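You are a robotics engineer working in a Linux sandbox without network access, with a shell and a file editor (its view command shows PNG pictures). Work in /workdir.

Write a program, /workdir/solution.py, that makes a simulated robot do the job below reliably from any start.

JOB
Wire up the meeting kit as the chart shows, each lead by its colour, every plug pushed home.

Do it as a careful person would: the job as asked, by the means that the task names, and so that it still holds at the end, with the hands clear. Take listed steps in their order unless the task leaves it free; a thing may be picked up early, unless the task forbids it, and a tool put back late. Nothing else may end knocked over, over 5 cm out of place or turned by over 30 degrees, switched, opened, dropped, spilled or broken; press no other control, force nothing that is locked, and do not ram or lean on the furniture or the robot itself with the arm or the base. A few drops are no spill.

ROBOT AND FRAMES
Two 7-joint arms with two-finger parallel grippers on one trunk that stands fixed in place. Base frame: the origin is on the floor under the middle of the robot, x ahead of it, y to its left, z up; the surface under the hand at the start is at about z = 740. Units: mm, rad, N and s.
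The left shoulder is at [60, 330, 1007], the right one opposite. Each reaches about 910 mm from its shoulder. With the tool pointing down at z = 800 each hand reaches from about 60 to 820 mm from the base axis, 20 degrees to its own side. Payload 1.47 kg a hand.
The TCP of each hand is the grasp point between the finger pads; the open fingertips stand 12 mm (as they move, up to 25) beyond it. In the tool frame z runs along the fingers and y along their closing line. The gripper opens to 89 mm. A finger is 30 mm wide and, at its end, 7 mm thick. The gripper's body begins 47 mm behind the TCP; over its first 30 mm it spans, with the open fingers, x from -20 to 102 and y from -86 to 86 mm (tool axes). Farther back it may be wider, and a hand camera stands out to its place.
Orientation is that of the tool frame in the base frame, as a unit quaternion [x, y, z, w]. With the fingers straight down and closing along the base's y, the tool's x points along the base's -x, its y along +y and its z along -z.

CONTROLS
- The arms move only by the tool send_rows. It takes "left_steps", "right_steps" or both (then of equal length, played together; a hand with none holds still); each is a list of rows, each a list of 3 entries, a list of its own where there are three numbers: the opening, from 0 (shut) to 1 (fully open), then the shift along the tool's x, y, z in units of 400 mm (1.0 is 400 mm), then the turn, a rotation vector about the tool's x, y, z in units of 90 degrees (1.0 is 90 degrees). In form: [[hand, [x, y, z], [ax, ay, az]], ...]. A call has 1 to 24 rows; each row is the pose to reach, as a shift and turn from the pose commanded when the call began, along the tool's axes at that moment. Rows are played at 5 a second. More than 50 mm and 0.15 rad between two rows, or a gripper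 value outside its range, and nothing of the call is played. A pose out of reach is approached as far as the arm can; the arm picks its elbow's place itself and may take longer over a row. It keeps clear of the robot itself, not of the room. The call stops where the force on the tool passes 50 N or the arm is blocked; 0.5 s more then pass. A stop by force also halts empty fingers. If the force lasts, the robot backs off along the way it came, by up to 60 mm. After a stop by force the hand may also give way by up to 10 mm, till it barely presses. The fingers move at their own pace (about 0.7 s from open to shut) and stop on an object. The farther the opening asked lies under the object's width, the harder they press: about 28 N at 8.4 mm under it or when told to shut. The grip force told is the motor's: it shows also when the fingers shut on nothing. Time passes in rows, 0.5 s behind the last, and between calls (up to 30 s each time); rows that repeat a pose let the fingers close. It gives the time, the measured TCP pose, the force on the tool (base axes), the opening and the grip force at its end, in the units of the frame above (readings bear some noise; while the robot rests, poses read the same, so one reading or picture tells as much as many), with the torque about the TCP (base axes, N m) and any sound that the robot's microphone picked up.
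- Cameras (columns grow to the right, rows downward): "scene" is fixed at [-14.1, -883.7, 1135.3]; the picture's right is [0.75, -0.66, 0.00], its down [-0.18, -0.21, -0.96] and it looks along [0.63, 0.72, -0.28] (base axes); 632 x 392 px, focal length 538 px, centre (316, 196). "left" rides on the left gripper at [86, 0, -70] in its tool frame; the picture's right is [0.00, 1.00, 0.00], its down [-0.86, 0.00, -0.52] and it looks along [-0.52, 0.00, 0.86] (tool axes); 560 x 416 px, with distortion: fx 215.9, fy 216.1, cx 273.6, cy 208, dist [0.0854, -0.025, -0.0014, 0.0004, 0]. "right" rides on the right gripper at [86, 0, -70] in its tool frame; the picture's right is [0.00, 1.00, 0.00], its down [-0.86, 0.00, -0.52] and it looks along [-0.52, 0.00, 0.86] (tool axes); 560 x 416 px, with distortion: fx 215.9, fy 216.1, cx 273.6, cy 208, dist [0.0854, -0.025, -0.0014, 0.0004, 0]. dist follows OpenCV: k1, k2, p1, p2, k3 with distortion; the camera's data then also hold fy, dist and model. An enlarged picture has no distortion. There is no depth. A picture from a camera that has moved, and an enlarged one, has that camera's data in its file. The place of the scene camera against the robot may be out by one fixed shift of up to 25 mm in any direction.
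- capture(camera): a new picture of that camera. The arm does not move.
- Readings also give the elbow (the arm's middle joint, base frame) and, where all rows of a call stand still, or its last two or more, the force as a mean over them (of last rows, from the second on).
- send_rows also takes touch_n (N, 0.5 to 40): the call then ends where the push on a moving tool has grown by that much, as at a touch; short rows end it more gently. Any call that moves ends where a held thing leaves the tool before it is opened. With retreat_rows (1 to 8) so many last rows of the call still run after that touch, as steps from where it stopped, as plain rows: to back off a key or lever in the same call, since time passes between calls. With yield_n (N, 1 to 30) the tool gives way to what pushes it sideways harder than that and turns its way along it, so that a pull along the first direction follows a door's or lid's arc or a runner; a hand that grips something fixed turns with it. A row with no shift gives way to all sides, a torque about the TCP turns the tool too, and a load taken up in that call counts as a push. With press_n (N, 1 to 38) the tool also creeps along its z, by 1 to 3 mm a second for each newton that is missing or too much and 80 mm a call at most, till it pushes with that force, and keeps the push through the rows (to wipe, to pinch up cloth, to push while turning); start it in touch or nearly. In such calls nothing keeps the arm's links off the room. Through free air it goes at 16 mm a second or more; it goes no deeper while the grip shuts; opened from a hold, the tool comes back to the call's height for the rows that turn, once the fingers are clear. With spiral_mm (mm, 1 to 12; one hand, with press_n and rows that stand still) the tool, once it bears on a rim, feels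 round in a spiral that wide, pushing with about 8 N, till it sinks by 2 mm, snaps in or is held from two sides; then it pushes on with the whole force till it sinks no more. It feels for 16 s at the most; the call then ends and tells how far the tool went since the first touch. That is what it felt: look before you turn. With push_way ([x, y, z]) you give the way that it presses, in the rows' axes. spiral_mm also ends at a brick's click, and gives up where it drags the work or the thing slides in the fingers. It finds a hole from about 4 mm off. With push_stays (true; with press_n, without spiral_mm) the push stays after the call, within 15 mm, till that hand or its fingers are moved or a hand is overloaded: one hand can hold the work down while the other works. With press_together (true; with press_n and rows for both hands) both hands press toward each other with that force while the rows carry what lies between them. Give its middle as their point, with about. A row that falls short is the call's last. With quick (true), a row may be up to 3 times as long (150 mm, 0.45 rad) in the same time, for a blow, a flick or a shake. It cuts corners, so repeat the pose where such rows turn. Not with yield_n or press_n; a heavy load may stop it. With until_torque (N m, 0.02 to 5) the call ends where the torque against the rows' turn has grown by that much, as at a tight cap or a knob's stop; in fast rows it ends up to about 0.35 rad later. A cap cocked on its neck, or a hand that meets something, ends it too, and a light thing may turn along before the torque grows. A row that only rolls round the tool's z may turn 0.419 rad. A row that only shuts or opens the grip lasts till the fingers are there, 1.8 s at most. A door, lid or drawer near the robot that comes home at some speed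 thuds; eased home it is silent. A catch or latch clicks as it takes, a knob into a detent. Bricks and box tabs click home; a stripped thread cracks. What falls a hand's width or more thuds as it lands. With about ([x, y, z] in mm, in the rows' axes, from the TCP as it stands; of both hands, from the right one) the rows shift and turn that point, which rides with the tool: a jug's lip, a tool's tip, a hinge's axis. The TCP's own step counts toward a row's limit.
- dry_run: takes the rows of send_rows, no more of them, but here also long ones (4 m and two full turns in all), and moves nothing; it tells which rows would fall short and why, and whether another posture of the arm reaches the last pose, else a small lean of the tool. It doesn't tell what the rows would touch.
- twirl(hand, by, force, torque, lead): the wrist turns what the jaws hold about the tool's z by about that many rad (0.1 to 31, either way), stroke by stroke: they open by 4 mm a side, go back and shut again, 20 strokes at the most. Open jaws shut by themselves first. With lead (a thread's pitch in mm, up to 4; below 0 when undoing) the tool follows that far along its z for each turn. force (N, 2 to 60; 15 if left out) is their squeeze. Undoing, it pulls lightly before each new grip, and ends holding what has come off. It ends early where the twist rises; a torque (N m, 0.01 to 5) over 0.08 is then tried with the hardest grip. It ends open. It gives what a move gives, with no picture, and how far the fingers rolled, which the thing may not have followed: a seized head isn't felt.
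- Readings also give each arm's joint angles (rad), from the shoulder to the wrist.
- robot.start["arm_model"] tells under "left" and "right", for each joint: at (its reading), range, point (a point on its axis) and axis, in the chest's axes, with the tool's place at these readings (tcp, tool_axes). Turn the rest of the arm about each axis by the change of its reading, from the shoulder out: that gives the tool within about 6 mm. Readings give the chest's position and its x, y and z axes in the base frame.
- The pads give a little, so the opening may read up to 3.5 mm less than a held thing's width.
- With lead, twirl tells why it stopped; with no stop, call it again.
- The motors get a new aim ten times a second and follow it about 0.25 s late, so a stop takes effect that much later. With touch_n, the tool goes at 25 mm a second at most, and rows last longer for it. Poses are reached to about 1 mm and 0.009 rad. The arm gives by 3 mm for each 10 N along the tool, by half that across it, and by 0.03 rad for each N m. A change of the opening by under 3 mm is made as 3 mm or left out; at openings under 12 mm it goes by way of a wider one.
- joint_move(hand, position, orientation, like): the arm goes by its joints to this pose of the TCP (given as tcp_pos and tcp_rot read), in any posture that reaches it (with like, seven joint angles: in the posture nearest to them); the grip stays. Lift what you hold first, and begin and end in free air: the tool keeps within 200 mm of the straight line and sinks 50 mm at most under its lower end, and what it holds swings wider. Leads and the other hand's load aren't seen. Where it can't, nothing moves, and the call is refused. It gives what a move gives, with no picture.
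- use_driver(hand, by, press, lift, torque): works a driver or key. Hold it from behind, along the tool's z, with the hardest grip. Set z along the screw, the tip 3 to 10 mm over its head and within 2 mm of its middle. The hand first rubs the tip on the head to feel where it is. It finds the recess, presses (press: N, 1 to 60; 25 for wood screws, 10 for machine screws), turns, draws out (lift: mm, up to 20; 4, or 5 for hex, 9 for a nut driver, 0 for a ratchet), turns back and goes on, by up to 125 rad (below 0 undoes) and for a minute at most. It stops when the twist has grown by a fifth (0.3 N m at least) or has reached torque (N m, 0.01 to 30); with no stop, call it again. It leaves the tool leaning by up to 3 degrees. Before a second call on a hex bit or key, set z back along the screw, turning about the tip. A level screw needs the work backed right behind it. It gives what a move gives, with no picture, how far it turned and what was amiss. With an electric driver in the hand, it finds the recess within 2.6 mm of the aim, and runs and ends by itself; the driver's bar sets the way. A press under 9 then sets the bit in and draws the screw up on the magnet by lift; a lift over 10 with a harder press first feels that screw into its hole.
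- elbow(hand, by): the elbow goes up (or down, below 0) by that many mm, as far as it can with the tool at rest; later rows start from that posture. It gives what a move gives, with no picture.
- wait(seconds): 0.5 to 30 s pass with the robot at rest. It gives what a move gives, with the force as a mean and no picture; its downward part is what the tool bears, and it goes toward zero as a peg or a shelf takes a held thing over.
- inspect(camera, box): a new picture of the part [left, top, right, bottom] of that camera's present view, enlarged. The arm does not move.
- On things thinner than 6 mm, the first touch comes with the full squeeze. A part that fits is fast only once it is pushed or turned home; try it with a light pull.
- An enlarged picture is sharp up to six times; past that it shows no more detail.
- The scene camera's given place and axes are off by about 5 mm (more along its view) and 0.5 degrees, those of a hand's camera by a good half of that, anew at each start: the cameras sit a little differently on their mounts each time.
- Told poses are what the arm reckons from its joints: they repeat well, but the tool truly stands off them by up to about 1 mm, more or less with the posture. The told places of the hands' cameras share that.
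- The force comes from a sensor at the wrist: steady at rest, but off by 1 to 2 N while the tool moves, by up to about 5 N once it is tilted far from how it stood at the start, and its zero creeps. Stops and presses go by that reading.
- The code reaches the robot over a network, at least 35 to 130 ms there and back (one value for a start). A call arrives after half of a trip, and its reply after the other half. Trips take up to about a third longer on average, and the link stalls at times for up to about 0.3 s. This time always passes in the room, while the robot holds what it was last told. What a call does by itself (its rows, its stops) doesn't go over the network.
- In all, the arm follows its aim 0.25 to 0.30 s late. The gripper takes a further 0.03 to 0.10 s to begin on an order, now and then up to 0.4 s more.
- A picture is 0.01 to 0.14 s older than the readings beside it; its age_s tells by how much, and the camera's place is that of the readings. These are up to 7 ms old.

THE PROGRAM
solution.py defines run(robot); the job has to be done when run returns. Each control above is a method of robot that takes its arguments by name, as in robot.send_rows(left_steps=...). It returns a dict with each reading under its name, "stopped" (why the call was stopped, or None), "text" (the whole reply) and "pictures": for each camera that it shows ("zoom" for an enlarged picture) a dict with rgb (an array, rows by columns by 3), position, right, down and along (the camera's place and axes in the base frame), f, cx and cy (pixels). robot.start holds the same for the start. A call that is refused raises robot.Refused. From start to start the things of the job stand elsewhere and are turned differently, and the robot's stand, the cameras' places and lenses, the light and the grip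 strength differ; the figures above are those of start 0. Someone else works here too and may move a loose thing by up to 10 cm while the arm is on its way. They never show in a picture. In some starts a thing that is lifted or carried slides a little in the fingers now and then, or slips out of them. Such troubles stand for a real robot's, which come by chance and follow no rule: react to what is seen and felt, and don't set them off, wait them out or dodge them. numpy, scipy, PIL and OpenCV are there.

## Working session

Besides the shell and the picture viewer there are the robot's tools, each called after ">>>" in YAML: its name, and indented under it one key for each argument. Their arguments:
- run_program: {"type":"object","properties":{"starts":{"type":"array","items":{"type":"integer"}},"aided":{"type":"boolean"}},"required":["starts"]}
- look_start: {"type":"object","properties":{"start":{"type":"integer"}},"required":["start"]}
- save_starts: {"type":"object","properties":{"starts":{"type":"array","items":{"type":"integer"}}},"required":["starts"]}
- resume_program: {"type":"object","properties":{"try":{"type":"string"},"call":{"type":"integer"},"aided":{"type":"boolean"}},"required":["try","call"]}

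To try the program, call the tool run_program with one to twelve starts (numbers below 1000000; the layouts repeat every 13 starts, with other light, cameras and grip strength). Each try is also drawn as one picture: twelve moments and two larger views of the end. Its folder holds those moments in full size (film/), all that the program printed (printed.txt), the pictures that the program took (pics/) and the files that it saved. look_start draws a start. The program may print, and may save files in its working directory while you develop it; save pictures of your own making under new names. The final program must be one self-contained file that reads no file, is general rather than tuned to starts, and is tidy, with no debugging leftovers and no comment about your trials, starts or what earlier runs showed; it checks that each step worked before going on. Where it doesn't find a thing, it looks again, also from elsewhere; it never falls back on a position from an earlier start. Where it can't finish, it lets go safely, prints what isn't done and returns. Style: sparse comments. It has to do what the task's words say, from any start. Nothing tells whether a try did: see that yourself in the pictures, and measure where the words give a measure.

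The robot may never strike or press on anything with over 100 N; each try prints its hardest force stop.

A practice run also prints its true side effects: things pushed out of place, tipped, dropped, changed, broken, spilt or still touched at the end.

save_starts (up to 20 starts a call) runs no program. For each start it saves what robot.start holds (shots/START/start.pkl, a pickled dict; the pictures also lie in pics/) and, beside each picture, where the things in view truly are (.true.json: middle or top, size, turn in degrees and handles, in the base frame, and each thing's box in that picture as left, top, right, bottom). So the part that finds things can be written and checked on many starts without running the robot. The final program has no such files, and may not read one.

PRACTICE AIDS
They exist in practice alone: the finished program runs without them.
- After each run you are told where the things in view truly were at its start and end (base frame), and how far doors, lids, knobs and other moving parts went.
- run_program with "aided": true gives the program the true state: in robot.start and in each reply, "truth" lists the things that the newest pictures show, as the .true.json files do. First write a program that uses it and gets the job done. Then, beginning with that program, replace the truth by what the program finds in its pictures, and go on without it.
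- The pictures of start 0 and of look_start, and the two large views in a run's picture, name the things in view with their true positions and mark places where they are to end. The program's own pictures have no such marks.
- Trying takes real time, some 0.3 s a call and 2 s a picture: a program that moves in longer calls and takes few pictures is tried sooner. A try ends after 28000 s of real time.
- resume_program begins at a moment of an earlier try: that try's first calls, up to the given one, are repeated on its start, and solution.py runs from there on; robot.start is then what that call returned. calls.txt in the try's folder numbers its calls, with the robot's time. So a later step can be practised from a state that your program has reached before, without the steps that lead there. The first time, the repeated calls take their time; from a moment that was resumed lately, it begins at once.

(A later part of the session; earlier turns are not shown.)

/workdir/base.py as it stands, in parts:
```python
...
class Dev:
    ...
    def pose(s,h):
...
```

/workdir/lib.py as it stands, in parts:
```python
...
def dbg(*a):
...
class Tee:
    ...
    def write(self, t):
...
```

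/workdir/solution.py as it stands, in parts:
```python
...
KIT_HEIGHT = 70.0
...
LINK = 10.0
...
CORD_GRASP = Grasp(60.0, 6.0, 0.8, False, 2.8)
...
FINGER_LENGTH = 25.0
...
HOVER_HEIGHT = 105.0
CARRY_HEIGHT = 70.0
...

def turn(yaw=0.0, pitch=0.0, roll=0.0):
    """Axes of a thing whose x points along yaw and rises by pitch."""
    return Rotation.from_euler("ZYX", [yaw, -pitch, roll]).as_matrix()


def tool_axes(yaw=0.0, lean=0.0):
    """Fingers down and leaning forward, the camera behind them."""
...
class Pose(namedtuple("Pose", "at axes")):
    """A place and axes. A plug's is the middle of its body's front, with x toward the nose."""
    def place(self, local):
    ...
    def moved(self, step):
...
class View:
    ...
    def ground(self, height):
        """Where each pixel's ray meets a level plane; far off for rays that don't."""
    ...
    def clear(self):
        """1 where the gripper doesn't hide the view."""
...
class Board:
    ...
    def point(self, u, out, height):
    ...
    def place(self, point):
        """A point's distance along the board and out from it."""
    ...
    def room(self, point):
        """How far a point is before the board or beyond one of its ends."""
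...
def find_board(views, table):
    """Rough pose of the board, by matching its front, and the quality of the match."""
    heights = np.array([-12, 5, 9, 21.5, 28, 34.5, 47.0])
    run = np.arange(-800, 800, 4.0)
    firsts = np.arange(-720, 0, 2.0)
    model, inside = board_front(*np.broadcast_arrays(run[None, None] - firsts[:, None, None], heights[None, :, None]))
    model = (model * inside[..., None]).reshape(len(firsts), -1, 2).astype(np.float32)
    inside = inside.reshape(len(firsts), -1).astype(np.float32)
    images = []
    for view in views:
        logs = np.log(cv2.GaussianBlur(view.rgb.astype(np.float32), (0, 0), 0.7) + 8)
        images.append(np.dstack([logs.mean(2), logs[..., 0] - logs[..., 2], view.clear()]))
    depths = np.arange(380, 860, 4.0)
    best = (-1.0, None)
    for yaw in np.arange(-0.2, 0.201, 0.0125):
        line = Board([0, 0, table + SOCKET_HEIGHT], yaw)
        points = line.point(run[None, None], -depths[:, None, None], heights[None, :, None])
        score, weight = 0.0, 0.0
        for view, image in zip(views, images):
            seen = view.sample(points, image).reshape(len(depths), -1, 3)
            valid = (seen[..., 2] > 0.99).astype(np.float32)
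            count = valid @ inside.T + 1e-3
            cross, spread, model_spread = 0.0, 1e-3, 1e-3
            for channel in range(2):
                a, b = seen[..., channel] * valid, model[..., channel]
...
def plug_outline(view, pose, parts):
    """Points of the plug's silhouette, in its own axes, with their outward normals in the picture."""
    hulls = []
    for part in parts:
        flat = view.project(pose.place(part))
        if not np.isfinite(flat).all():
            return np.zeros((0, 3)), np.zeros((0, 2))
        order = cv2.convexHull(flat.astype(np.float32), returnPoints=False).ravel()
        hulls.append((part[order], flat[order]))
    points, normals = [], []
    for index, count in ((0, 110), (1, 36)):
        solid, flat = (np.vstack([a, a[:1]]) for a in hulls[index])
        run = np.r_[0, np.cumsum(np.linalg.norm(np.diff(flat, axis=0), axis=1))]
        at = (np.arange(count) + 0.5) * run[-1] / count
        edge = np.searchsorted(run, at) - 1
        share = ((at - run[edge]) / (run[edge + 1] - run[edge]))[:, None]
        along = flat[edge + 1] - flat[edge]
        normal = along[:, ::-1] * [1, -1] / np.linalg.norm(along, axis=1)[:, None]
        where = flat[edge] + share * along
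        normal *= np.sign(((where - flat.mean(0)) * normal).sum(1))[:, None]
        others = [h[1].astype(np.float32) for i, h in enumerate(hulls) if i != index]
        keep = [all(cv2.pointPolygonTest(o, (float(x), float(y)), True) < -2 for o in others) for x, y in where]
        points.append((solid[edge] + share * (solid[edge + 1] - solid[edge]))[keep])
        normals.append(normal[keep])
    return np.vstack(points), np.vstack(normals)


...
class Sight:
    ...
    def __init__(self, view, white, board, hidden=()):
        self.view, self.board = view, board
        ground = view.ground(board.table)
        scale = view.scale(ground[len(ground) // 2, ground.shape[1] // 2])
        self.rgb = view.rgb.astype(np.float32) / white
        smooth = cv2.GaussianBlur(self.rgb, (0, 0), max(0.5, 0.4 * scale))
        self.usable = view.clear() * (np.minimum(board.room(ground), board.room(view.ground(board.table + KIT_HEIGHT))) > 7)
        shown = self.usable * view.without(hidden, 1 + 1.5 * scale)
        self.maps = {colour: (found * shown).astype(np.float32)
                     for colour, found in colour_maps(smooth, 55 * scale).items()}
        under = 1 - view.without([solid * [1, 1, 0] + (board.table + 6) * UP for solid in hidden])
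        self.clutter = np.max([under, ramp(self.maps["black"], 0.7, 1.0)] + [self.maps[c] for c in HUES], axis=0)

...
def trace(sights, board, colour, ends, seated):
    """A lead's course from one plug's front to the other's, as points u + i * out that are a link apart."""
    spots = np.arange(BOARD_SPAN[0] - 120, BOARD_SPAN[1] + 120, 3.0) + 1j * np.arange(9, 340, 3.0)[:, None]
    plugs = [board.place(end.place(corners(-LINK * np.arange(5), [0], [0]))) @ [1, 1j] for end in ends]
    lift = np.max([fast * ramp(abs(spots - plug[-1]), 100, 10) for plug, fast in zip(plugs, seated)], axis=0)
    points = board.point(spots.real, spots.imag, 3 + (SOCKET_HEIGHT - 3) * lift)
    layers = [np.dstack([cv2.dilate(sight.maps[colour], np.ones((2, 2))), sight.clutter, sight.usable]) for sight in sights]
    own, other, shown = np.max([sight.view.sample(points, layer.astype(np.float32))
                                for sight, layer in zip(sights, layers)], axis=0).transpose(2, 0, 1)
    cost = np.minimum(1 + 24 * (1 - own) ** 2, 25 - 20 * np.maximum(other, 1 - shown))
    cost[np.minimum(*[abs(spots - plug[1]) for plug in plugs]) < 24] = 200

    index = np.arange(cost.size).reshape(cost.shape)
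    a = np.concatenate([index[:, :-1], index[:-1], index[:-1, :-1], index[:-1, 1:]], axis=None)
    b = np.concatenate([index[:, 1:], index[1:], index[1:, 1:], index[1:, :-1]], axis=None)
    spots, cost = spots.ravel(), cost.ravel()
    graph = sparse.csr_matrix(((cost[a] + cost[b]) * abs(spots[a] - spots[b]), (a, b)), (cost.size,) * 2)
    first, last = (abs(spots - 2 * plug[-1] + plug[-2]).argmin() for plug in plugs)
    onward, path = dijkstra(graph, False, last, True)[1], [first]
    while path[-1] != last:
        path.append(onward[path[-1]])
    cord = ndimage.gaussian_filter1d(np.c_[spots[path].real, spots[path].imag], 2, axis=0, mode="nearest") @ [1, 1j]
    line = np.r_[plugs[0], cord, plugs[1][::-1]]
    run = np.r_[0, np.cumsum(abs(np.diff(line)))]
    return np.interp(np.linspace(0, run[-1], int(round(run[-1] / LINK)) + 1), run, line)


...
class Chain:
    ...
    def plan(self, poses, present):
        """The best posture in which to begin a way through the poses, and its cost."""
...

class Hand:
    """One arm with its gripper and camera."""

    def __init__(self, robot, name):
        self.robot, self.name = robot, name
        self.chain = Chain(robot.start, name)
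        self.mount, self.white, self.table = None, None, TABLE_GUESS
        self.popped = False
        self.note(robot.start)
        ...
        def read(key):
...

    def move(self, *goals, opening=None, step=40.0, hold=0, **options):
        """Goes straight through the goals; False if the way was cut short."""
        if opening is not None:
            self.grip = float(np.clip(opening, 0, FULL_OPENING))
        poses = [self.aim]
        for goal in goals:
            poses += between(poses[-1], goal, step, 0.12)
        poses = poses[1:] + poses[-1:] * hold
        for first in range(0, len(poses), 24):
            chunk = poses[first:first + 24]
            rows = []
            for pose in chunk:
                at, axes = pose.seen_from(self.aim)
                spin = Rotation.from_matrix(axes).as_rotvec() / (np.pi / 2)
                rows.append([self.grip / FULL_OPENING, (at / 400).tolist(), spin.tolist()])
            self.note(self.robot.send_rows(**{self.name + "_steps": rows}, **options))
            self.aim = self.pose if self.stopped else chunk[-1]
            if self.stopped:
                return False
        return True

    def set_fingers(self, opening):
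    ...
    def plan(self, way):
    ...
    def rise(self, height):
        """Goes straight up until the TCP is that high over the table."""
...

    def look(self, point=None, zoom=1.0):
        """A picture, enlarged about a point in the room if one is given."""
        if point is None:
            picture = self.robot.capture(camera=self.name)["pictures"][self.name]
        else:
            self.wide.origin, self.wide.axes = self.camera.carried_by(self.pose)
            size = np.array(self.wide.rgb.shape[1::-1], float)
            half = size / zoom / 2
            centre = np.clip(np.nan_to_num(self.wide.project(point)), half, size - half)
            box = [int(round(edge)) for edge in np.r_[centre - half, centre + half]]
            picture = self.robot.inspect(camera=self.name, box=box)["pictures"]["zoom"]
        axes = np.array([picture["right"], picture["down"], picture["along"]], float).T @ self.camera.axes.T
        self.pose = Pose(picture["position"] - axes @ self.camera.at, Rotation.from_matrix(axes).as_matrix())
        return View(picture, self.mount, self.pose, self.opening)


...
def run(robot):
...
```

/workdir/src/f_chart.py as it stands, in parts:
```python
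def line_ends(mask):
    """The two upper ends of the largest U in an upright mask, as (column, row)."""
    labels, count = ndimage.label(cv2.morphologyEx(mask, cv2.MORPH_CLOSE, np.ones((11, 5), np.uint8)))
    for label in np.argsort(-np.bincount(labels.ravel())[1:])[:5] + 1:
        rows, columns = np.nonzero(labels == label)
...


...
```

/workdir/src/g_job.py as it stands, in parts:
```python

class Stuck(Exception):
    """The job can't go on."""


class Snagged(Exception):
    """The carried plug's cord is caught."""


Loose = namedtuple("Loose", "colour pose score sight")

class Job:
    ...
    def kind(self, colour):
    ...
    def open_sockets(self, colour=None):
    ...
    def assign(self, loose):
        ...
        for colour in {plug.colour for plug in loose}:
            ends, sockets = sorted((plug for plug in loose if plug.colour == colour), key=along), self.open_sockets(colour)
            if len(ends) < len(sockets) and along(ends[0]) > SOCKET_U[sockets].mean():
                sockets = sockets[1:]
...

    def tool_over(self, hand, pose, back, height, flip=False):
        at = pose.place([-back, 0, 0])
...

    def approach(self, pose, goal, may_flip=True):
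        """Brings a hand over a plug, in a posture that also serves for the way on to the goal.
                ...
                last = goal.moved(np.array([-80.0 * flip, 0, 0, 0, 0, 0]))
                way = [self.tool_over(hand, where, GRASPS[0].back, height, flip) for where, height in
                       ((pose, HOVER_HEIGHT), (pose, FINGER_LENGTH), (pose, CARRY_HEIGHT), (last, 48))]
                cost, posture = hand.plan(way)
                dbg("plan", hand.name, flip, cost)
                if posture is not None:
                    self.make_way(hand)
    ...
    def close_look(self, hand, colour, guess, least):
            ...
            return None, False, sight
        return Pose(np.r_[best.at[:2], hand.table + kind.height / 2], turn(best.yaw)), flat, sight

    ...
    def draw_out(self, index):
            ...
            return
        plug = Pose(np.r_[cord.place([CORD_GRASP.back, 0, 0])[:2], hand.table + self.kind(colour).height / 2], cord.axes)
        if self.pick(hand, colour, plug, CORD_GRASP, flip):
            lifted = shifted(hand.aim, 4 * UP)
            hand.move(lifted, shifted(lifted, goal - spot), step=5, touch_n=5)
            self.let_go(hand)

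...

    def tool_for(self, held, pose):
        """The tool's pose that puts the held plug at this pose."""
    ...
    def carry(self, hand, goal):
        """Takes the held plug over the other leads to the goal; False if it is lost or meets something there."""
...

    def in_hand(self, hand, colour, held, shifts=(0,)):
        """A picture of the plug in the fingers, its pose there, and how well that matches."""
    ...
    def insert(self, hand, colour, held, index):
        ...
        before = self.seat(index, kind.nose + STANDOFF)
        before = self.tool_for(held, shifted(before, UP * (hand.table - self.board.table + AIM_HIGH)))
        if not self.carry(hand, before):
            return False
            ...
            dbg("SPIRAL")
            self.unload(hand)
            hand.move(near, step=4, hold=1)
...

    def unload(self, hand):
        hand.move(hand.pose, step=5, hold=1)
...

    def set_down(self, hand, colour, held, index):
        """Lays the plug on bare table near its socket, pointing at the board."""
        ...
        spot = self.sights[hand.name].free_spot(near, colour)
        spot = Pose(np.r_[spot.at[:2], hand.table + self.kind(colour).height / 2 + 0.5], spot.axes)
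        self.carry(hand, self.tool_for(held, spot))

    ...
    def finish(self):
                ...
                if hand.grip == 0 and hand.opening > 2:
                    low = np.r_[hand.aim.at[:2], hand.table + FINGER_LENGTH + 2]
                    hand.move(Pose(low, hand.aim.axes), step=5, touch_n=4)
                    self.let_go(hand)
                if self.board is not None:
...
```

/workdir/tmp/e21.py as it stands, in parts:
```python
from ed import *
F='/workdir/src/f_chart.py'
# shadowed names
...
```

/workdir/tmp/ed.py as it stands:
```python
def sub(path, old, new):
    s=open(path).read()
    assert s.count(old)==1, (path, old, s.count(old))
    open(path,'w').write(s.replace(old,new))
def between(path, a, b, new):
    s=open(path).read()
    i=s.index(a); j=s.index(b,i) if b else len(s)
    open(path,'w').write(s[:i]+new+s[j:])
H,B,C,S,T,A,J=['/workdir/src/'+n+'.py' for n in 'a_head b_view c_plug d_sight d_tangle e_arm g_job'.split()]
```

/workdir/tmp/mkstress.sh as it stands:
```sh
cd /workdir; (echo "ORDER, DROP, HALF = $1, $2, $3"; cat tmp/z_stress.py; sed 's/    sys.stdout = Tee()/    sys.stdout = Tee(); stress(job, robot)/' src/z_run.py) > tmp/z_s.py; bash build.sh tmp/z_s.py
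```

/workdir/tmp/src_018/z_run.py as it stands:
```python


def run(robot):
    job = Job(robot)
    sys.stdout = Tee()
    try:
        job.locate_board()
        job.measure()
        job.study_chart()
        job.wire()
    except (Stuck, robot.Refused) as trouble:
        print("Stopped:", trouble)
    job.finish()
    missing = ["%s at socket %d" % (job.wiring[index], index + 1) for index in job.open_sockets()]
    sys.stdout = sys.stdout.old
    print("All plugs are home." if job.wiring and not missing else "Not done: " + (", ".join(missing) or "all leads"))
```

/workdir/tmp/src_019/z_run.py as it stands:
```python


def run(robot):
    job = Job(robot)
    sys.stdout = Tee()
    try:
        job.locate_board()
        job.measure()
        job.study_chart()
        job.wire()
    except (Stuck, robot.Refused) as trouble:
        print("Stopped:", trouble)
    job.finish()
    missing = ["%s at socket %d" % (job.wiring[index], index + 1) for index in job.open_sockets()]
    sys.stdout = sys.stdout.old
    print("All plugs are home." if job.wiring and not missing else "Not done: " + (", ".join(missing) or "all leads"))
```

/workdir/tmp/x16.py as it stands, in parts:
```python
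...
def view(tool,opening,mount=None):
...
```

```bash
cd /workdir/tmp; cat > e22.py <<'E'
import re
from ed import *
F='/workdir/src/f_chart.py'
sub(S, '''        self.usable = view.clear() * (np.minimum(board.room(ground), board.room(view.ground(board.table + KIT_HEIGHT))) > 7)
''', '''        room = np.minimum(board.room(ground), board.room(view.ground(board.table + KIT_HEIGHT)))
        self.usable = view.clear() * (room > 7)
''')
sub(T, '''    layers = [np.dstack([cv2.dilate(sight.maps[colour], np.ones((2, 2))), sight.clutter, sight.usable]) for sight in sights]
''', '''    layers = [np.dstack([cv2.dilate(sight.maps[colour], np.ones((2, 2))), sight.clutter, sight.usable])
              for sight in sights]
''')
sub(T, '''    run = np.r_[0, np.cumsum(abs(np.diff(line)))]
    return np.interp(np.linspace(0, run[-1], int(round(run[-1] / LINK)) + 1), run, line)''',
'''    arc = np.r_[0, np.cumsum(abs(np.diff(line)))]
    return np.interp(np.linspace(0, arc[-1], int(round(arc[-1] / LINK)) + 1), arc, line)''')
sub(C, '''        run = np.r_[0, np.cumsum(np.linalg.norm(np.diff(flat, axis=0), axis=1))]
        at = (np.arange(count) + 0.5) * run[-1] / count
        edge = np.searchsorted(run, at) - 1
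        share = ((at - run[edge]) / (run[edge + 1] - run[edge]))[:, None]''',
'''        arc = np.r_[0, np.cumsum(np.linalg.norm(np.diff(flat, axis=0), axis=1))]
        at = (np.arange(count) + 0.5) * arc[-1] / count
        edge = np.searchsorted(arc, at) - 1
        share = ((at - arc[edge]) / (arc[edge + 1] - arc[edge]))[:, None]''')
sub(B, "    run = np.arange(-800, 800, 4.0)\n", "    us = np.arange(-800, 800, 4.0)\n")
sub(B, "run[None, None] - firsts", "us[None, None] - firsts")
sub(B, "line.point(run[None, None]", "line.point(us[None, None]")
sub(F, "labels, count = ndimage.label(", "labels, _ = ndimage.label(")
sub(J, '''            ends, sockets = sorted((plug for plug in loose if plug.colour == colour), key=along), self.open_sockets(colour)
''', '''            ends = sorted((plug for plug in loose if plug.colour == colour), key=along)
            sockets = self.open_sockets(colour)
''')
sub(J, '''        plug = Pose(np.r_[cord.place([CORD_GRASP.back, 0, 0])[:2], hand.table + self.kind(colour).height / 2], cord.axes)
''', '''        plug = hand.at_height(cord.moved(np.array([CORD_GRASP.back, 0, 0, 0, 0, 0])), self.kind(colour).height / 2)
''')
# exceptions to the head
between(J, "\n\nclass Stuck(Exception):", "Loose = ", "\n\n")
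sub(H, '''def turn(yaw=0.0''', '''class Stuck(Exception):
    """The job can't go on."""


class Snagged(Exception):
    """The carried plug's cord is caught."""


def turn(yaw=0.0''')
# hand-level helpers
between(J, "    def tool_over(self", "    def approach(self", "")
between(J, "    def tool_for(self", "    def in_hand(self", "")
between(J, "    def unload(self, hand):", "    def set_down(self", "")
s=open(J).read()
s=s.replace("self.tool_over(hand, ", "hand.over(").replace("self.tool_for(", "tool_for(").replace("self.carry(hand, ", "hand.carry(")
s=s.replace("self.unload(hand)", "hand.unload()").replace("self.let_go(hand)", "hand.let_go()")
open(J,'w').write(s)
sub(J, '''                cost, posture = hand.plan(way)
                dbg("plan", hand.name, flip, cost)
''', '''                _, posture = hand.plan(way)
                dbg("plan", hand.name, flip, _)
''')
sub(J, '''        spot = Pose(np.r_[spot.at[:2], hand.table + self.kind(colour).height / 2 + 0.5], spot.axes)
        hand.carry(tool_for(held, spot))''', '''        hand.carry(tool_for(held, hand.at_height(spot, self.kind(colour).height / 2 + 0.5)))''')
sub(J, '''                    low = np.r_[hand.aim.at[:2], hand.table + FINGER_LENGTH + 2]
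                    hand.move(Pose(low, hand.aim.axes), step=5, touch_n=4)
''', '''                    hand.move(hand.at_height(hand.aim, FINGER_LENGTH + 2), step=5, touch_n=4)
''')
sub(J, '''        return Pose(np.r_[best.at[:2], hand.table + kind.height / 2], turn(best.yaw)), flat, sight''',
'''        return hand.at_height(Pose(best.at, turn(best.yaw)), kind.height / 2), flat, sight''')
sub(A, '''class Hand:''', '''def tool_for(held, pose):
    """The tool's pose that puts the held plug at this pose."""
    axes = pose.axes @ held.axes.T
    return Pose(pose.at - axes @ held.at, axes)


class Hand:''')
sub(A, '''    def move(self, *goals''', '''    def at_height(self, pose, height):
        return Pose(np.r_[pose.at[:2], self.table + height], pose.axes)

    def over(self, plug, back, height, flip=False):
        """The tool's pose over a point that lies so far behind a plug's front."""
        return self.at_height(Pose(plug.place([-back, 0, 0]), tool_axes(plug.yaw + np.pi * flip)), height)

    def move(self, *goals''')
sub(A, '''    def look(self, point=None''', '''    def carry(self, goal):
        """Takes the held plug over the other leads to the goal; False if it is lost or meets something there."""
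        width = self.opening
        arrived = self.move(*[self.at_height(pose, CARRY_HEIGHT) for pose in (self.aim, goal)], step=5, touch_n=5)
        if not arrived and self.opening > 2:
            raise Snagged
        return arrived and self.move(goal, step=5, touch_n=5) and abs(self.opening - width) < 1.5

    def unload(self):
        self.move(self.pose, step=5, hold=1)

    def let_go(self):
        self.unload()
        self.set_fingers(max(self.opening + 10, 14))
        self.rise(HOVER_HEIGHT)

    def look(self, point=None''')
E
python3 e22.py; cd ..; python3 final.py; grep -n "self\.\(carry\|unload\|let_go\|tool_over\|tool_for\)\|job\.\(carry\|unload\|let_go\|tool_over\|tool_for\)" src/g_job.py tmp/z_stress.py; cat tmp/z_stress.py; sed -n '/^class Job/,$p' solution.py
```

```text
unused def run
1514 lines
tmp/z_stress.py:5:    best, carry, push = job.next_socket, job.carry, job.push
tmp/z_stress.py:39:    job.next_socket, job.carry, job.push = next_socket, dropping, half


def stress(job, robot):
    rng = np.random.default_rng(int(abs(robot.start["left_tcp_pos"][0]) * 1000 + abs(robot.start["right_tcp_pos"][1]) * 10))
    best, carry, push = job.next_socket, job.carry, job.push
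    left = dict(order=ORDER, drop=DROP, half=HALF)

    def next_socket(plugs, sights):
        index = best(plugs, sights)
        if left["order"] and rng.random() < 0.7:
            left["order"] -= 1
            dbg("RANDOM")
            return int(rng.choice(sorted(plugs)))
        return index

    def dropping(hand, goal):
        if left["drop"] and rng.random() < 0.3:
            left["drop"] -= 1
            high = [Pose(np.r_[pose.at[:2], hand.table + CARRY_HEIGHT], pose.axes) for pose in (hand.aim, goal)]
            way = between(high[0], high[1], 5, 0.1)
            if not hand.move(high[0], way[rng.integers(len(way))], step=5, touch_n=5):
                raise Snagged
            dbg("DROP")
            hand.set_fingers(hand.opening + 10)
            hand.move(hold=2)
            hand.set_fingers(0)
            return False
        return carry(hand, goal)

    def half(hand, rest, first_step, inside=False):
        if left["half"] and not inside and rng.random() < 0.2:
            left["half"] -= 1
            kind = min(KINDS.values(), key=lambda kind: abs(kind.width - hand.opening))
            hand.move(shifted(hand.aim, job.board.inward * kind.nose), step=2, hold=2, touch_n=8)
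            dbg("HALF")
            return True
        return push(hand, rest, first_step, inside)

    job.next_socket, job.carry, job.push = next_socket, dropping, half


class Job:
    def __init__(self, robot):
        self.hands = [Hand(robot, name) for name in HANDS]
        self.board, self.wiring = None, {}
        self.seated, self.parked, self.sights = set(), set(), {}
        self.setbacks = Counter()
        self.tried, self.blanks = defaultdict(list), []
        self.leads = {}

    def kind(self, colour):
        return KINDS[next(SOCKET_KIND[index] for index in self.wiring if self.wiring[index] == colour)]

    def open_sockets(self, colour=None):
        return [index for index in sorted(self.wiring)
                if index not in self.seated and colour in (None, self.wiring[index])]

    def seat(self, index, out=0.0):
        return Pose(self.board.socket(index) - out * self.board.inward, turn(self.board.yaw))

    def abreast(self, hand, aside):
        """The place along the board that lies so far to this hand's side of the robot."""
        return self.board.place([self.board.origin[0], hand.chain.side * aside, 0])[0]

    def station(self, hand, aside, out, height, yaw=0.0, lean=0.0):
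        """Brings a hand before the board; the other one makes way."""
        side, u = hand.chain.side, self.abreast(hand, aside)
        self.make_way(hand)
        return hand.go(*[Pose(self.board.point(u, out, height), tool_axes(self.board.yaw + side * (yaw + more), lean))
                         for more in (0.0, 0.12, 0.25, -0.25)])

    def make_way(self, hand):
        self.parked.discard(hand.name)
        for other in self.hands:
            if other is not hand:
                self.park(other)

    def park(self, hand):
        if hand.name in self.parked:
            return
        side, u = hand.chain.side, self.abreast(hand, 290)
        if not hand.go(*[Pose(self.board.point(u, out, 285), tool_axes(self.board.yaw + side * yaw, -0.05))
                         for out, yaw in ((155, 0.3), (155, 0.15), (150, 0.0), (150, -0.3), (110, 0.3))]):
            raise Stuck("the %s hand can't get out of the way" % hand.name)
        self.parked.add(hand.name)

    def locate_board(self):
        """Finds the board roughly, from the start's pictures or else from better places."""
        self.board, best = find_board([hand.wide for hand in self.hands], TABLE_GUESS)
        for ahead in (np.clip(self.board.origin[0] - 180, 310, 520), 330, 420, 500):
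            if best > 0.62:
                break
            for hand in self.hands:
                place = np.array([ahead, hand.chain.side * 220, TABLE_GUESS + 250])
                hand.go(*[Pose(place, tool_axes(hand.chain.side * yaw)) for yaw in (0.0, 0.2, -0.3)])
            board, match = find_board([hand.look() for hand in self.hands], TABLE_GUESS)
            if match > best:
                self.board, best = board, match
        if best < 0.45:
            raise Stuck("the kit wasn't found")

    def touch_table(self, hand, spot):
        """The table's height at a bare spot as this arm reckons it, or None."""
        above = np.r_[spot[:2], TABLE_GUESS + HOVER_HEIGHT]
        self.make_way(hand)
        if not hand.go(*[Pose(above, tool_axes(self.board.yaw + hand.chain.side * yaw)) for yaw in (0.1, 0.3, -0.3)]):
            return None
        hand.move(shifted(hand.aim, -45 * UP), opening=24, step=15, hold=1)
        rest = hand.force
        if not hand.move(shifted(hand.aim, -70 * UP), step=3, touch_n=3):
            hand.move(shifted(hand.aim, -3 * UP), hold=2)
        height = hand.pose.at[2] - finger_reach(hand.opening) if hand.force[2] - rest[2] > 1.5 else None
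        hand.move(shifted(hand.aim, 80 * UP), opening=FULL_OPENING, step=20)
        return height

    def feel_table(self, hand):
        """Touches the table until two spots agree on its height."""
        self.park(hand)
        view = hand.look()
        hand.white = table_white(view, self.board)
        sight, heights = Sight(view, hand.white, self.board), []
        for aside, out in ((120, 80), (260, 80), (190, 150), (120, 150), (300, 130)):
            near = self.board.point(self.abreast(hand, aside), out, 0)
            height = self.touch_table(hand, middle(sight.free_spot(near)))
            if height is not None:
                alike = [other for other in heights if abs(other - height) < 2.0]
                if alike:
                    hand.table = np.mean(alike + [height])
                    return
                heights.append(height)
        raise Stuck("the table's height is unclear")

    def measure(self):
        """Finds the table's height, the sockets' places and how the cameras sit on the hands."""
        for hand in self.hands:
            self.feel_table(hand)
        table = np.mean([hand.table for hand in self.hands])
        self.board = Board(np.r_[self.board.origin[:2], table + SOCKET_HEIGHT], self.board.yaw)
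        views = []
        for shift in (0, 45, -40):
            for hand in self.hands[::-1]:
                end = max(hand.chain.side * self.board.socket(index)[1] for index in (0, -1))
                for aside, out, height, yaw in ((70, 45, 110, 0.1), (140, 75, 110, 0.85), (170, 110, 100, 0.1),
                                                (280, 50, 125, 0.1), (end, 65, 110, 0.1)):
                    if self.station(hand, aside + shift, out, height, yaw):
                        views.append((hand.name, hand.look()))
            result = calibrate(views, self.board)
            if result is not None:
                self.board, mounts = result
                for hand in self.hands:
                    hand.mount = mounts[hand.name]
                return
            self.board = find_board([view for _, view in views], table)[0]
        raise Stuck("the sockets weren't found")

    def study_chart(self):
        centre = SOCKET_U[-1] / 2
        for hand, shift, out, zoom in ((1, 0, 150, 1.8), (0, 0, 150, 1.8), (1, 90, 110, 1.5), (0, -90, 110, 1.5),
                                       (1, 0, 190, 2.2)):
            hand = self.hands[hand]
            aside = hand.chain.side * self.board.point(centre + shift, 0, 0)[1]
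            if self.station(hand, max(aside, -40), out, 340, 0.05, 0.6):
                view = hand.look(self.board.point(centre + shift, -200, 150), zoom)
                self.wiring = read_chart(view, self.board) or {}
                if self.wiring:
                    return
        raise Stuck("the chart couldn't be read")

    def sight(self, hand, point=None, zoom=1.0):
        hidden = [self.seat(index).place(np.vstack(plug_parts(KINDS[SOCKET_KIND[index]])[:2])) for index in self.seated]
        return Sight(hand.look(point, zoom), hand.white, self.board, hidden)

    def survey(self, effort):
        """The loose plugs that are still to go in, and the sights; with effort, from nearer places too."""
        for hand in self.hands:
            self.park(hand)
        self.sights = {hand.name: self.sight(hand) for hand in self.hands}
        sights = list(self.sights.values())
        for hand in self.hands if effort else ():
            for aside in (40, 220, 400):
                if self.station(hand, aside, 220 - 50 * effort, 170, 0.3 * (effort - 1)):
                    sights.append(self.sight(hand))
        loose = []
        for colour in sorted({self.wiring[index] for index in self.open_sockets()}):
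            found = []
            for sight in sights:
                for score, pose in sight.plugs(colour, self.kind(colour)):
                    ray = pose.at - sight.view.origin
                    score -= 0.25 * max(0.0, np.hypot(*ray[:2]) / -ray[2] - 0.7)
                    score -= 0.2 * sum(np.linalg.norm(pose.at - at) < 15 for at in self.blanks)
                    if score > 0.8 - 0.12 * effort:
                        found.append(Loose(colour, pose, score, sight))
            best = []
            for plug in sorted(found, key=lambda plug: -plug.score):
                if all(np.linalg.norm(middle(plug.pose) - middle(other.pose)) > 24 for other in best):
                    best.append(plug)
            loose += best[:len(self.open_sockets(colour))]
        return loose, sights

    def assign(self, loose):
        """A socket for each loose plug, such that no lead's ends cross."""
        def along(plug):
            return self.board.place(plug.pose.at)[0]

        plugs = {}
        for colour in {plug.colour for plug in loose}:
            ends = sorted((plug for plug in loose if plug.colour == colour), key=along)
            sockets = self.open_sockets(colour)
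            if len(ends) < len(sockets) and along(ends[0]) > SOCKET_U[sockets].mean():
                sockets = sockets[1:]
            plugs.update(zip(sockets, ends))
        return plugs

    def next_socket(self, plugs, sights):
        """The socket to fill now, so that the leads get least in one another's way to the end."""
        stages, pairs = [], []
        for colour in sorted(set(self.wiring.values())):
            pair = [index for index in sorted(self.wiring) if self.wiring[index] == colour]
            ends = [plugs[index].pose if index in plugs else self.seat(index) for index in pair]
            lead = trace(sights, self.board, colour, ends, [index not in plugs for index in pair])
            self.leads.update({pair[0]: lead, pair[1]: lead[::-1]})
            stages.append(Stage(lead, frozenset(end for end in (0, -1) if pair[end] in plugs), SOCKET_U[pair]))
            pairs.append(pair)
        costs = {pairs[k][end]: cost for (k, end), cost in first_moves(stages).items()}
        return min(costs, key=lambda index: costs[index] + max(0.0, 0.9 - plugs[index].score)
                   + 0.15 * self.setbacks[index] + 10 * (self.setbacks[index] >= MOST_SETBACKS))

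    def wire(self):
        effort = 0
        for _ in range(90):
            if not self.open_sockets() or any(hand.popped for hand in self.hands):
                self.verify()
            if not self.open_sockets():
                return
            loose, sights = self.survey(effort)
            plugs = self.assign(loose)
            hopeless = all(self.setbacks[index] >= MOST_SETBACKS for index in plugs)
            if hopeless or not effort and len(plugs) < len(self.open_sockets()):
                effort += 1
                if effort > 3:
                    raise Stuck("no plug is left that can be taken")
                continue
            effort = 0
            index = self.next_socket(plugs, sights)
            if self.plug_in(plugs[index], index):
                self.tried, self.blanks = defaultdict(list), []
            else:
                self.setbacks[index] += 1

    def approach(self, pose, goal, may_flip=True):
        """Brings a hand over a plug, in a posture that also serves for the way on to the goal.

        Returns the hand and whether it is turned round, so that it can only shift the plug.
        """
        hands = sorted(self.hands, key=lambda hand: -hand.chain.side * (pose.at[1] + goal.at[1]))
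        for flip in (False, True)[:1 + may_flip]:
            for hand in hands:
                if min(hand.chain.side * pose.at[1], hand.chain.side * goal.at[1]) < -150 and hand is hands[1]:
                    continue
                last = goal.moved(np.array([-80.0 * flip, 0, 0, 0, 0, 0]))
                way = [hand.over(where, GRASPS[0].back, height, flip) for where, height in
                       ((pose, HOVER_HEIGHT), (pose, FINGER_LENGTH), (pose, CARRY_HEIGHT), (last, 48))]
                _, posture = hand.plan(way)
                if posture is not None:
                    self.make_way(hand)
                    if hand.travel(way[0], posture):
                        return hand, flip
        return None, False

    def close_look(self, hand, colour, guess, least):
        """The pose of the plug that lies near the guess or None, whether it lies flat, and the sight of it."""
        kind = self.kind(colour)
        sight = self.sight(hand, middle(guess), 3.0)

        def fit(start):
            return best_fit(sight.view, sight.rgb, colour, kind, start, (3, 3, 0.4, 0.03, 0.04, 0.15), (0, -5, -10, 5))

        seen = [(score, rough) for score, rough in sight.plugs(colour, kind)[:3] if score > 0.6]
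        best = None
        for score, rough in seen:
            pose, found = fit(rough)
            turned = pose.moved(np.array([-BODY_LENGTH, 0, 0, 0, 0, np.pi]))
            if sight.tail(turned, colour) > sight.tail(pose, colour):
                pose, found = fit(turned)
            found -= np.linalg.norm(middle(pose) - middle(guess)) / 400
            if found > least:
                best, least = pose, found
        flat = best is not None
        if not flat and seen and seen[0][0] > 0.9:
            best = seen[0][1]
        if best is None:
            return None, False, sight
        return hand.at_height(Pose(best.at, turn(best.yaw)), kind.height / 2), flat, sight

    def pick(self, hand, colour, pose, grasp, flip):
        """Closes the fingers on the plug; False, with the hand raised again, if they hold nothing."""
        kind = self.kind(colour)
        under = pose.at[2] - kind.height / 2 - hand.table
        low = hand.over(pose, grasp.back, under + FINGER_LENGTH + grasp.rise, flip)
        opening = grasp_width(kind, grasp) + 2 * grasp.gap
        hand.move(shifted(low, 55 * UP), opening=opening, step=15, hold=2)
        if not hand.move(low, step=3, hold=1, touch_n=3.5):
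            hand.move(shifted(hand.pose, 0.8 * UP))
        if hand.pose.at[2] - low.at[2] + grasp.rise < 8:
            hand.set_fingers(0)
            if hand.opening > 2:
                return True
            hand.set_fingers(opening)
        hand.rise(HOVER_HEIGHT)
        return False

    def slide(self, hand, colour, pose, shift, flip):
        """Rests the shut fingertips on a plug that has no room beside it, and draws it over the table."""
        kind = self.kind(colour)
        back = BODY_LENGTH / 2 + 0.1 * shift @ pose.axes[:, 0]
        aside = np.clip(shift @ pose.axes[:, 1], -0.8, 0.8) * pose.axes[:, 1]
        top = hand.over(shifted(pose, aside), back, FINGER_LENGTH + kind.height, flip)
        hand.move(shifted(top, 45 * UP), opening=0, step=15, hold=3)
        if not hand.move(shifted(top, -5 * UP), step=4, touch_n=3) and hand.pose.at[2] < top.at[2] + 6:
            hand.move(shifted(hand.aim, -0.9 * UP), hold=2)
            hand.move(shifted(hand.aim, shift), step=3, touch_n=6)
        hand.rise(HOVER_HEIGHT)
        hand.set_fingers(24)

    def draw_out(self, index):
        """Takes a lead by its cord, behind what lies on it, and draws its plug out from under that."""
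        colour, lead = self.wiring[index], self.leads[index]
        others = np.concatenate([other for k, other in self.leads.items() if self.wiring[k] != colour])
        room = np.minimum(abs(lead[:, None] - others).min(1), 30)
        k = max(range(6, min(15, len(lead) // 2)), key=lambda k: room[k - 1:k + 2].min() - 1.5 * k, default=6)
        nodes = lead.take([k - 1, k, k + 1, k + 7], mode="clip")
        ahead, spot, behind, goal = self.board.point(nodes.real, nodes.imag, np.full(4, 2))
        guess = Pose(spot, turn(np.arctan2(*(ahead - behind)[1::-1])))
        front = guess.moved(np.array([GRASPS[0].back, 0, 0, 0, 0, 0]))
        hand, flip = self.approach(front, shifted(front, goal - spot))
        cord = hand and self.sight(hand, spot, 3.0).cord_at(guess, colour)
        if cord is None:
            return
        plug = hand.at_height(cord.moved(np.array([CORD_GRASP.back, 0, 0, 0, 0, 0])), self.kind(colour).height / 2)
        if self.pick(hand, colour, plug, CORD_GRASP, flip):
            lifted = shifted(hand.aim, 4 * UP)
            hand.move(lifted, shifted(lifted, goal - spot), step=5, touch_n=5)
            hand.let_go()

    def plug_in(self, plug, index):
        """One go at a plug. It ends with the hand empty and raised."""
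        colour, kind, pose = plug.colour, self.kind(plug.colour), plug.pose
        for _ in range(4):
            guess = pose
            hand, flip = self.approach(guess, self.seat(index, 10))
            if hand is None:
                return False
            pose, flat, sight = self.close_look(hand, colour, guess, max(0.3, 0.5 - 0.04 * self.setbacks[index]))
            if pose is None:
                self.blanks.append(guess.at)
                return False
            if np.linalg.norm(pose.at - guess.at) < 20 and abs(wrap(pose.yaw - guess.yaw)) < 0.2:
                break
        else:
            pose, flat = guess, False

        covered = sight.covered(pose, kind, colour)
        costs = {grasp: grasp.cost + 6 * np.sqrt(share) + 3 * covered
                 for grasp, share in zip(GRASPS, sight.crowding(pose, kind, colour))}
        costs["draw"] = CORD_GRASP.cost
        if flat and not covered:
            costs["slide"] = SLIDE_COST
        tried = Counter(way for at, way in self.tried[colour] if np.linalg.norm(at - pose.at) < 20)
        way = min(costs, key=lambda way: costs[way] + 3 * tried[way])
        self.tried[colour].append((pose.at, way))
        if way == "draw":
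            self.draw_out(index)
        elif way == "slide":
            self.slide(hand, colour, pose, plug.sight.way_out(pose, kind), flip)
        elif self.pick(hand, colour, pose, way, flip):
            firm = way.firm and flat and not (flip or covered) and abs(hand.opening - kind.width) < 0.65
            if self.deliver(hand, index, pose, flip, firm):
                self.seated.add(index)
                return self.check(hand, index)
        return False

    def deliver(self, hand, index, pose, flip, firm):
        """Plugs in what was taken at this pose, or else lays it down, and lets go."""
        colour, taken = self.wiring[index], hand.aim
        held = Pose(pose.seen_from(hand.pose).at * [1, 0, 1], tool_axes(np.pi * flip).T)
        home = False
        try:
            home = firm and self.insert(hand, colour, held, index)
            if not home and hand.opening > 2:
                self.set_down(hand, colour, held, index)
        except Snagged:
            self.tried[colour] += [(pose.at, grasp) for grasp in GRASPS]
            hand.move(Pose(np.r_[taken.at[:2], hand.aim.at[2]], taken.axes), taken, step=5, touch_n=5)
        hand.let_go()
        return home

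    def in_hand(self, hand, colour, held, shifts=(0,)):
        """A picture of the plug in the fingers, its pose there, and how well that matches."""
        guess = held.carried_by(hand.pose)
        view = hand.look(guess.place([-5, 0, 0]), 3.5)
        pose, found = best_fit(view, view.rgb / hand.white, colour, self.kind(colour), guess,
                               (3, 1.5, 0.1, 0.01, 0.005, 0.01), shifts, (-2, 2))
        return view, pose.seen_from(hand.pose), found

    def insert(self, hand, colour, held, index):
        """Carries the plug to its socket and pushes it home; else leaves it in the hand, clear of the socket."""
        kind, inward, socket = self.kind(colour), self.board.inward, self.board.socket(index)
        _, first, first_found = self.in_hand(hand, colour, held, (0, -5, -10, 5))
        if -first.at[0] < 16.0:
            return False
        before = self.seat(index, kind.nose + STANDOFF)
        before = tool_for(held, shifted(before, UP * (hand.table - self.board.table + AIM_HIGH)))
        if not hand.carry(before):
            return False
        view, second, found = self.in_hand(hand, colour, first)
        if abs(second.at[0] - first.at[0]) > 1.8 or found < 0.45 * first_found:
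            return False
        hole, match = find_socket(view, self.board, index, 4.0, hole_only=True)
        offset = (hole if match > 0.6 else socket) - second.carried_by(hand.pose).at
        shift = (offset @ self.board.along) * self.board.along + (offset @ inward - kind.nose - 5) * inward
        near = Pose(np.r_[(hand.pose.at + shift)[:2], before.at[2]], before.axes)
        hand.move(near, step=4, hold=2)
        hand.trim(near)
        rest, width = hand.force, hand.opening
        home = self.push(hand, rest, 7.0)
        if not home and abs(hand.opening - width) < 1.5:
            hand.unload()
            hand.move(near, step=4, hold=1)
            hand.feel_round(inward, 20)
            home = "snap" in hand.heard
            if (hand.pose.at - near.at) @ inward > 7 or home:
                home = self.push(hand, rest, 2.5, inside=True)
        if not home:
            hand.unload()
            hand.move(shifted(hand.aim, inward * ((before.at - hand.aim.at) @ inward)), step=4)
        return home

    def push(self, hand, rest, first_step, inside=False):
        """Pushes by small steps, giving way sideways, until the plug clicks or the force is too much."""
        inward, width = self.board.inward, hand.opening
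        clicked, touch, step = inside and "snap" in hand.heard, None, first_step * inward
        for _ in range(30):
            hand.move(shifted(hand.aim, step), step=3, hold=2)
            if clicked:
                return True
            force, depth = hand.force - rest, hand.pose.at @ inward
            push = -force @ inward
            clicked = "snap" in hand.heard
            if touch is None and push > 3:
                touch = depth
            inside = inside or (touch is not None and depth - touch > 1.5)
            if push > (MOST_PUSH if inside else 20) or hand.stopped or abs(hand.opening - width) > 1.5:
                return clicked
            step = (1.5 if clicked else 2.5) * inward + inside * np.clip(0.15 * (force + push * inward), -1, 1)
        return False

    def set_down(self, hand, colour, held, index):
        """Lays the plug on bare table near its socket, pointing at the board."""
        near = (self.seat(index, 90).at + hand.pose.at) / 2
        spot = self.sights[hand.name].free_spot(near, colour)
        hand.carry(tool_for(held, hand.at_height(spot, self.kind(colour).height / 2 + 0.5)))

    def check(self, hand, index):
        """Looks at a plugged socket. If the plug isn't home, the socket counts as open again."""
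        seat, colour, ajar = self.seat(index), self.wiring[index], []
        for offset in (None, -70, 40, 0):
            if offset is not None:
                self.station(hand, hand.chain.side * (seat.at[1] + offset), 30, 120, 0.1)
            elif hand.name in self.parked or abs(hand.pose.at[1] - seat.at[1]) > 100:
                continue
            view = hand.look(middle(seat), 4.0)
            pose, found = best_fit(view, view.rgb / hand.white, colour, self.kind(colour), seat,
                                   (3, 2, 0.3, 0.01, 0.01, 0.02), (0, -5, -10))
            deep, aside, _ = pose.seen_from(seat).at
            if found > 0.33 and abs(aside) < 4:
                if abs(deep - 1) < 3.4:
                    return True
                ajar += [(found, -deep)] * int(deep < 0)
        self.seated.remove(index)
        if ajar:
            self.take_out(index, shifted(self.seat(index, max(ajar)[1]), UP * (hand.table - self.board.table)))
        return False

    def take_out(self, index, pose):
        """Pulls a plug that sticks in its socket without being home, and lays it down."""
        colour = self.wiring[index]
        hand, _ = self.approach(pose, self.seat(index, 90), may_flip=False)
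        if hand and self.pick(hand, colour, pose, GRASPS[1], False):
            way = -(self.kind(colour).nose + STANDOFF) * self.board.inward
            hand.move(shifted(hand.aim, way), step=2)
            self.deliver(hand, index, shifted(pose, way), False, False)

    def verify(self):
        for hand in self.hands:
            hand.popped = False
        for index in sorted(self.seated):
            self.check(max(self.hands, key=lambda hand: hand.chain.side * self.board.socket(index)[1]), index)

    def finish(self):
        """Leaves both hands empty and clear of the kit."""
        for hand in self.hands:
            try:
                if hand.grip == 0 and hand.opening > 2:
                    hand.move(hand.at_height(hand.aim, FINGER_LENGTH + 2), step=5, touch_n=4)
                    hand.let_go()
                if self.board is not None:
                    self.park(hand)
            except (Stuck, hand.robot.Refused) as trouble:
                print("Not parked:", trouble)


def run(robot):
    job = Job(robot)
    try:
        job.locate_board()
        job.measure()
        job.study_chart()
        job.wire()
    except (Stuck, robot.Refused) as trouble:
        print("Stopped:", trouble)
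    job.finish()
    missing = ["%s at socket %d" % (job.wiring[index], index + 1) for index in job.open_sockets()]
    print("All plugs are home." if job.wiring and not missing else "Not done: " + (", ".join(missing) or "all leads"))
```

```bash
cd /workdir/tmp; python3 - <<'E'
from ed import *
Z='/workdir/tmp/z_stress.py'
sub(Z, "best, carry, push = job.next_socket, job.carry, job.push", "best, carry, push = job.next_socket, Hand.carry, job.push")
sub(Z, "job.next_socket, job.carry, job.push = next_socket", "job.next_socket, Hand.carry, job.push = next_socket")
sub(J, '''                if abs(deep - 1) < 3.4:
                    return True
                ajar += [(found, -deep)] * int(deep < 0)
''', '''                if abs(deep - 1) < 3.4:
                    return True
                if deep < 0:
                    ajar.append((found, -deep))
''')
sub(J, '''        for hand, shift, out, zoom in ((1, 0, 150, 1.8), (0, 0, 150, 1.8), (1, 90, 110, 1.5), (0, -90, 110, 1.5),
                                       (1, 0, 190, 2.2)):
            hand = self.hands[hand]
''', '''        left, right = self.hands
        for hand, shift, out, zoom in ((right, 0, 150, 1.8), (left, 0, 150, 1.8), (right, 90, 110, 1.5),
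                                       (left, -90, 110, 1.5), (right, 0, 190, 2.2)):
''')
E
cd ..; python3 final.py; bash tmp/mkstress.sh 8 0 0; python3 -c "import solution"
```

```text
unused def run
1515 lines
```

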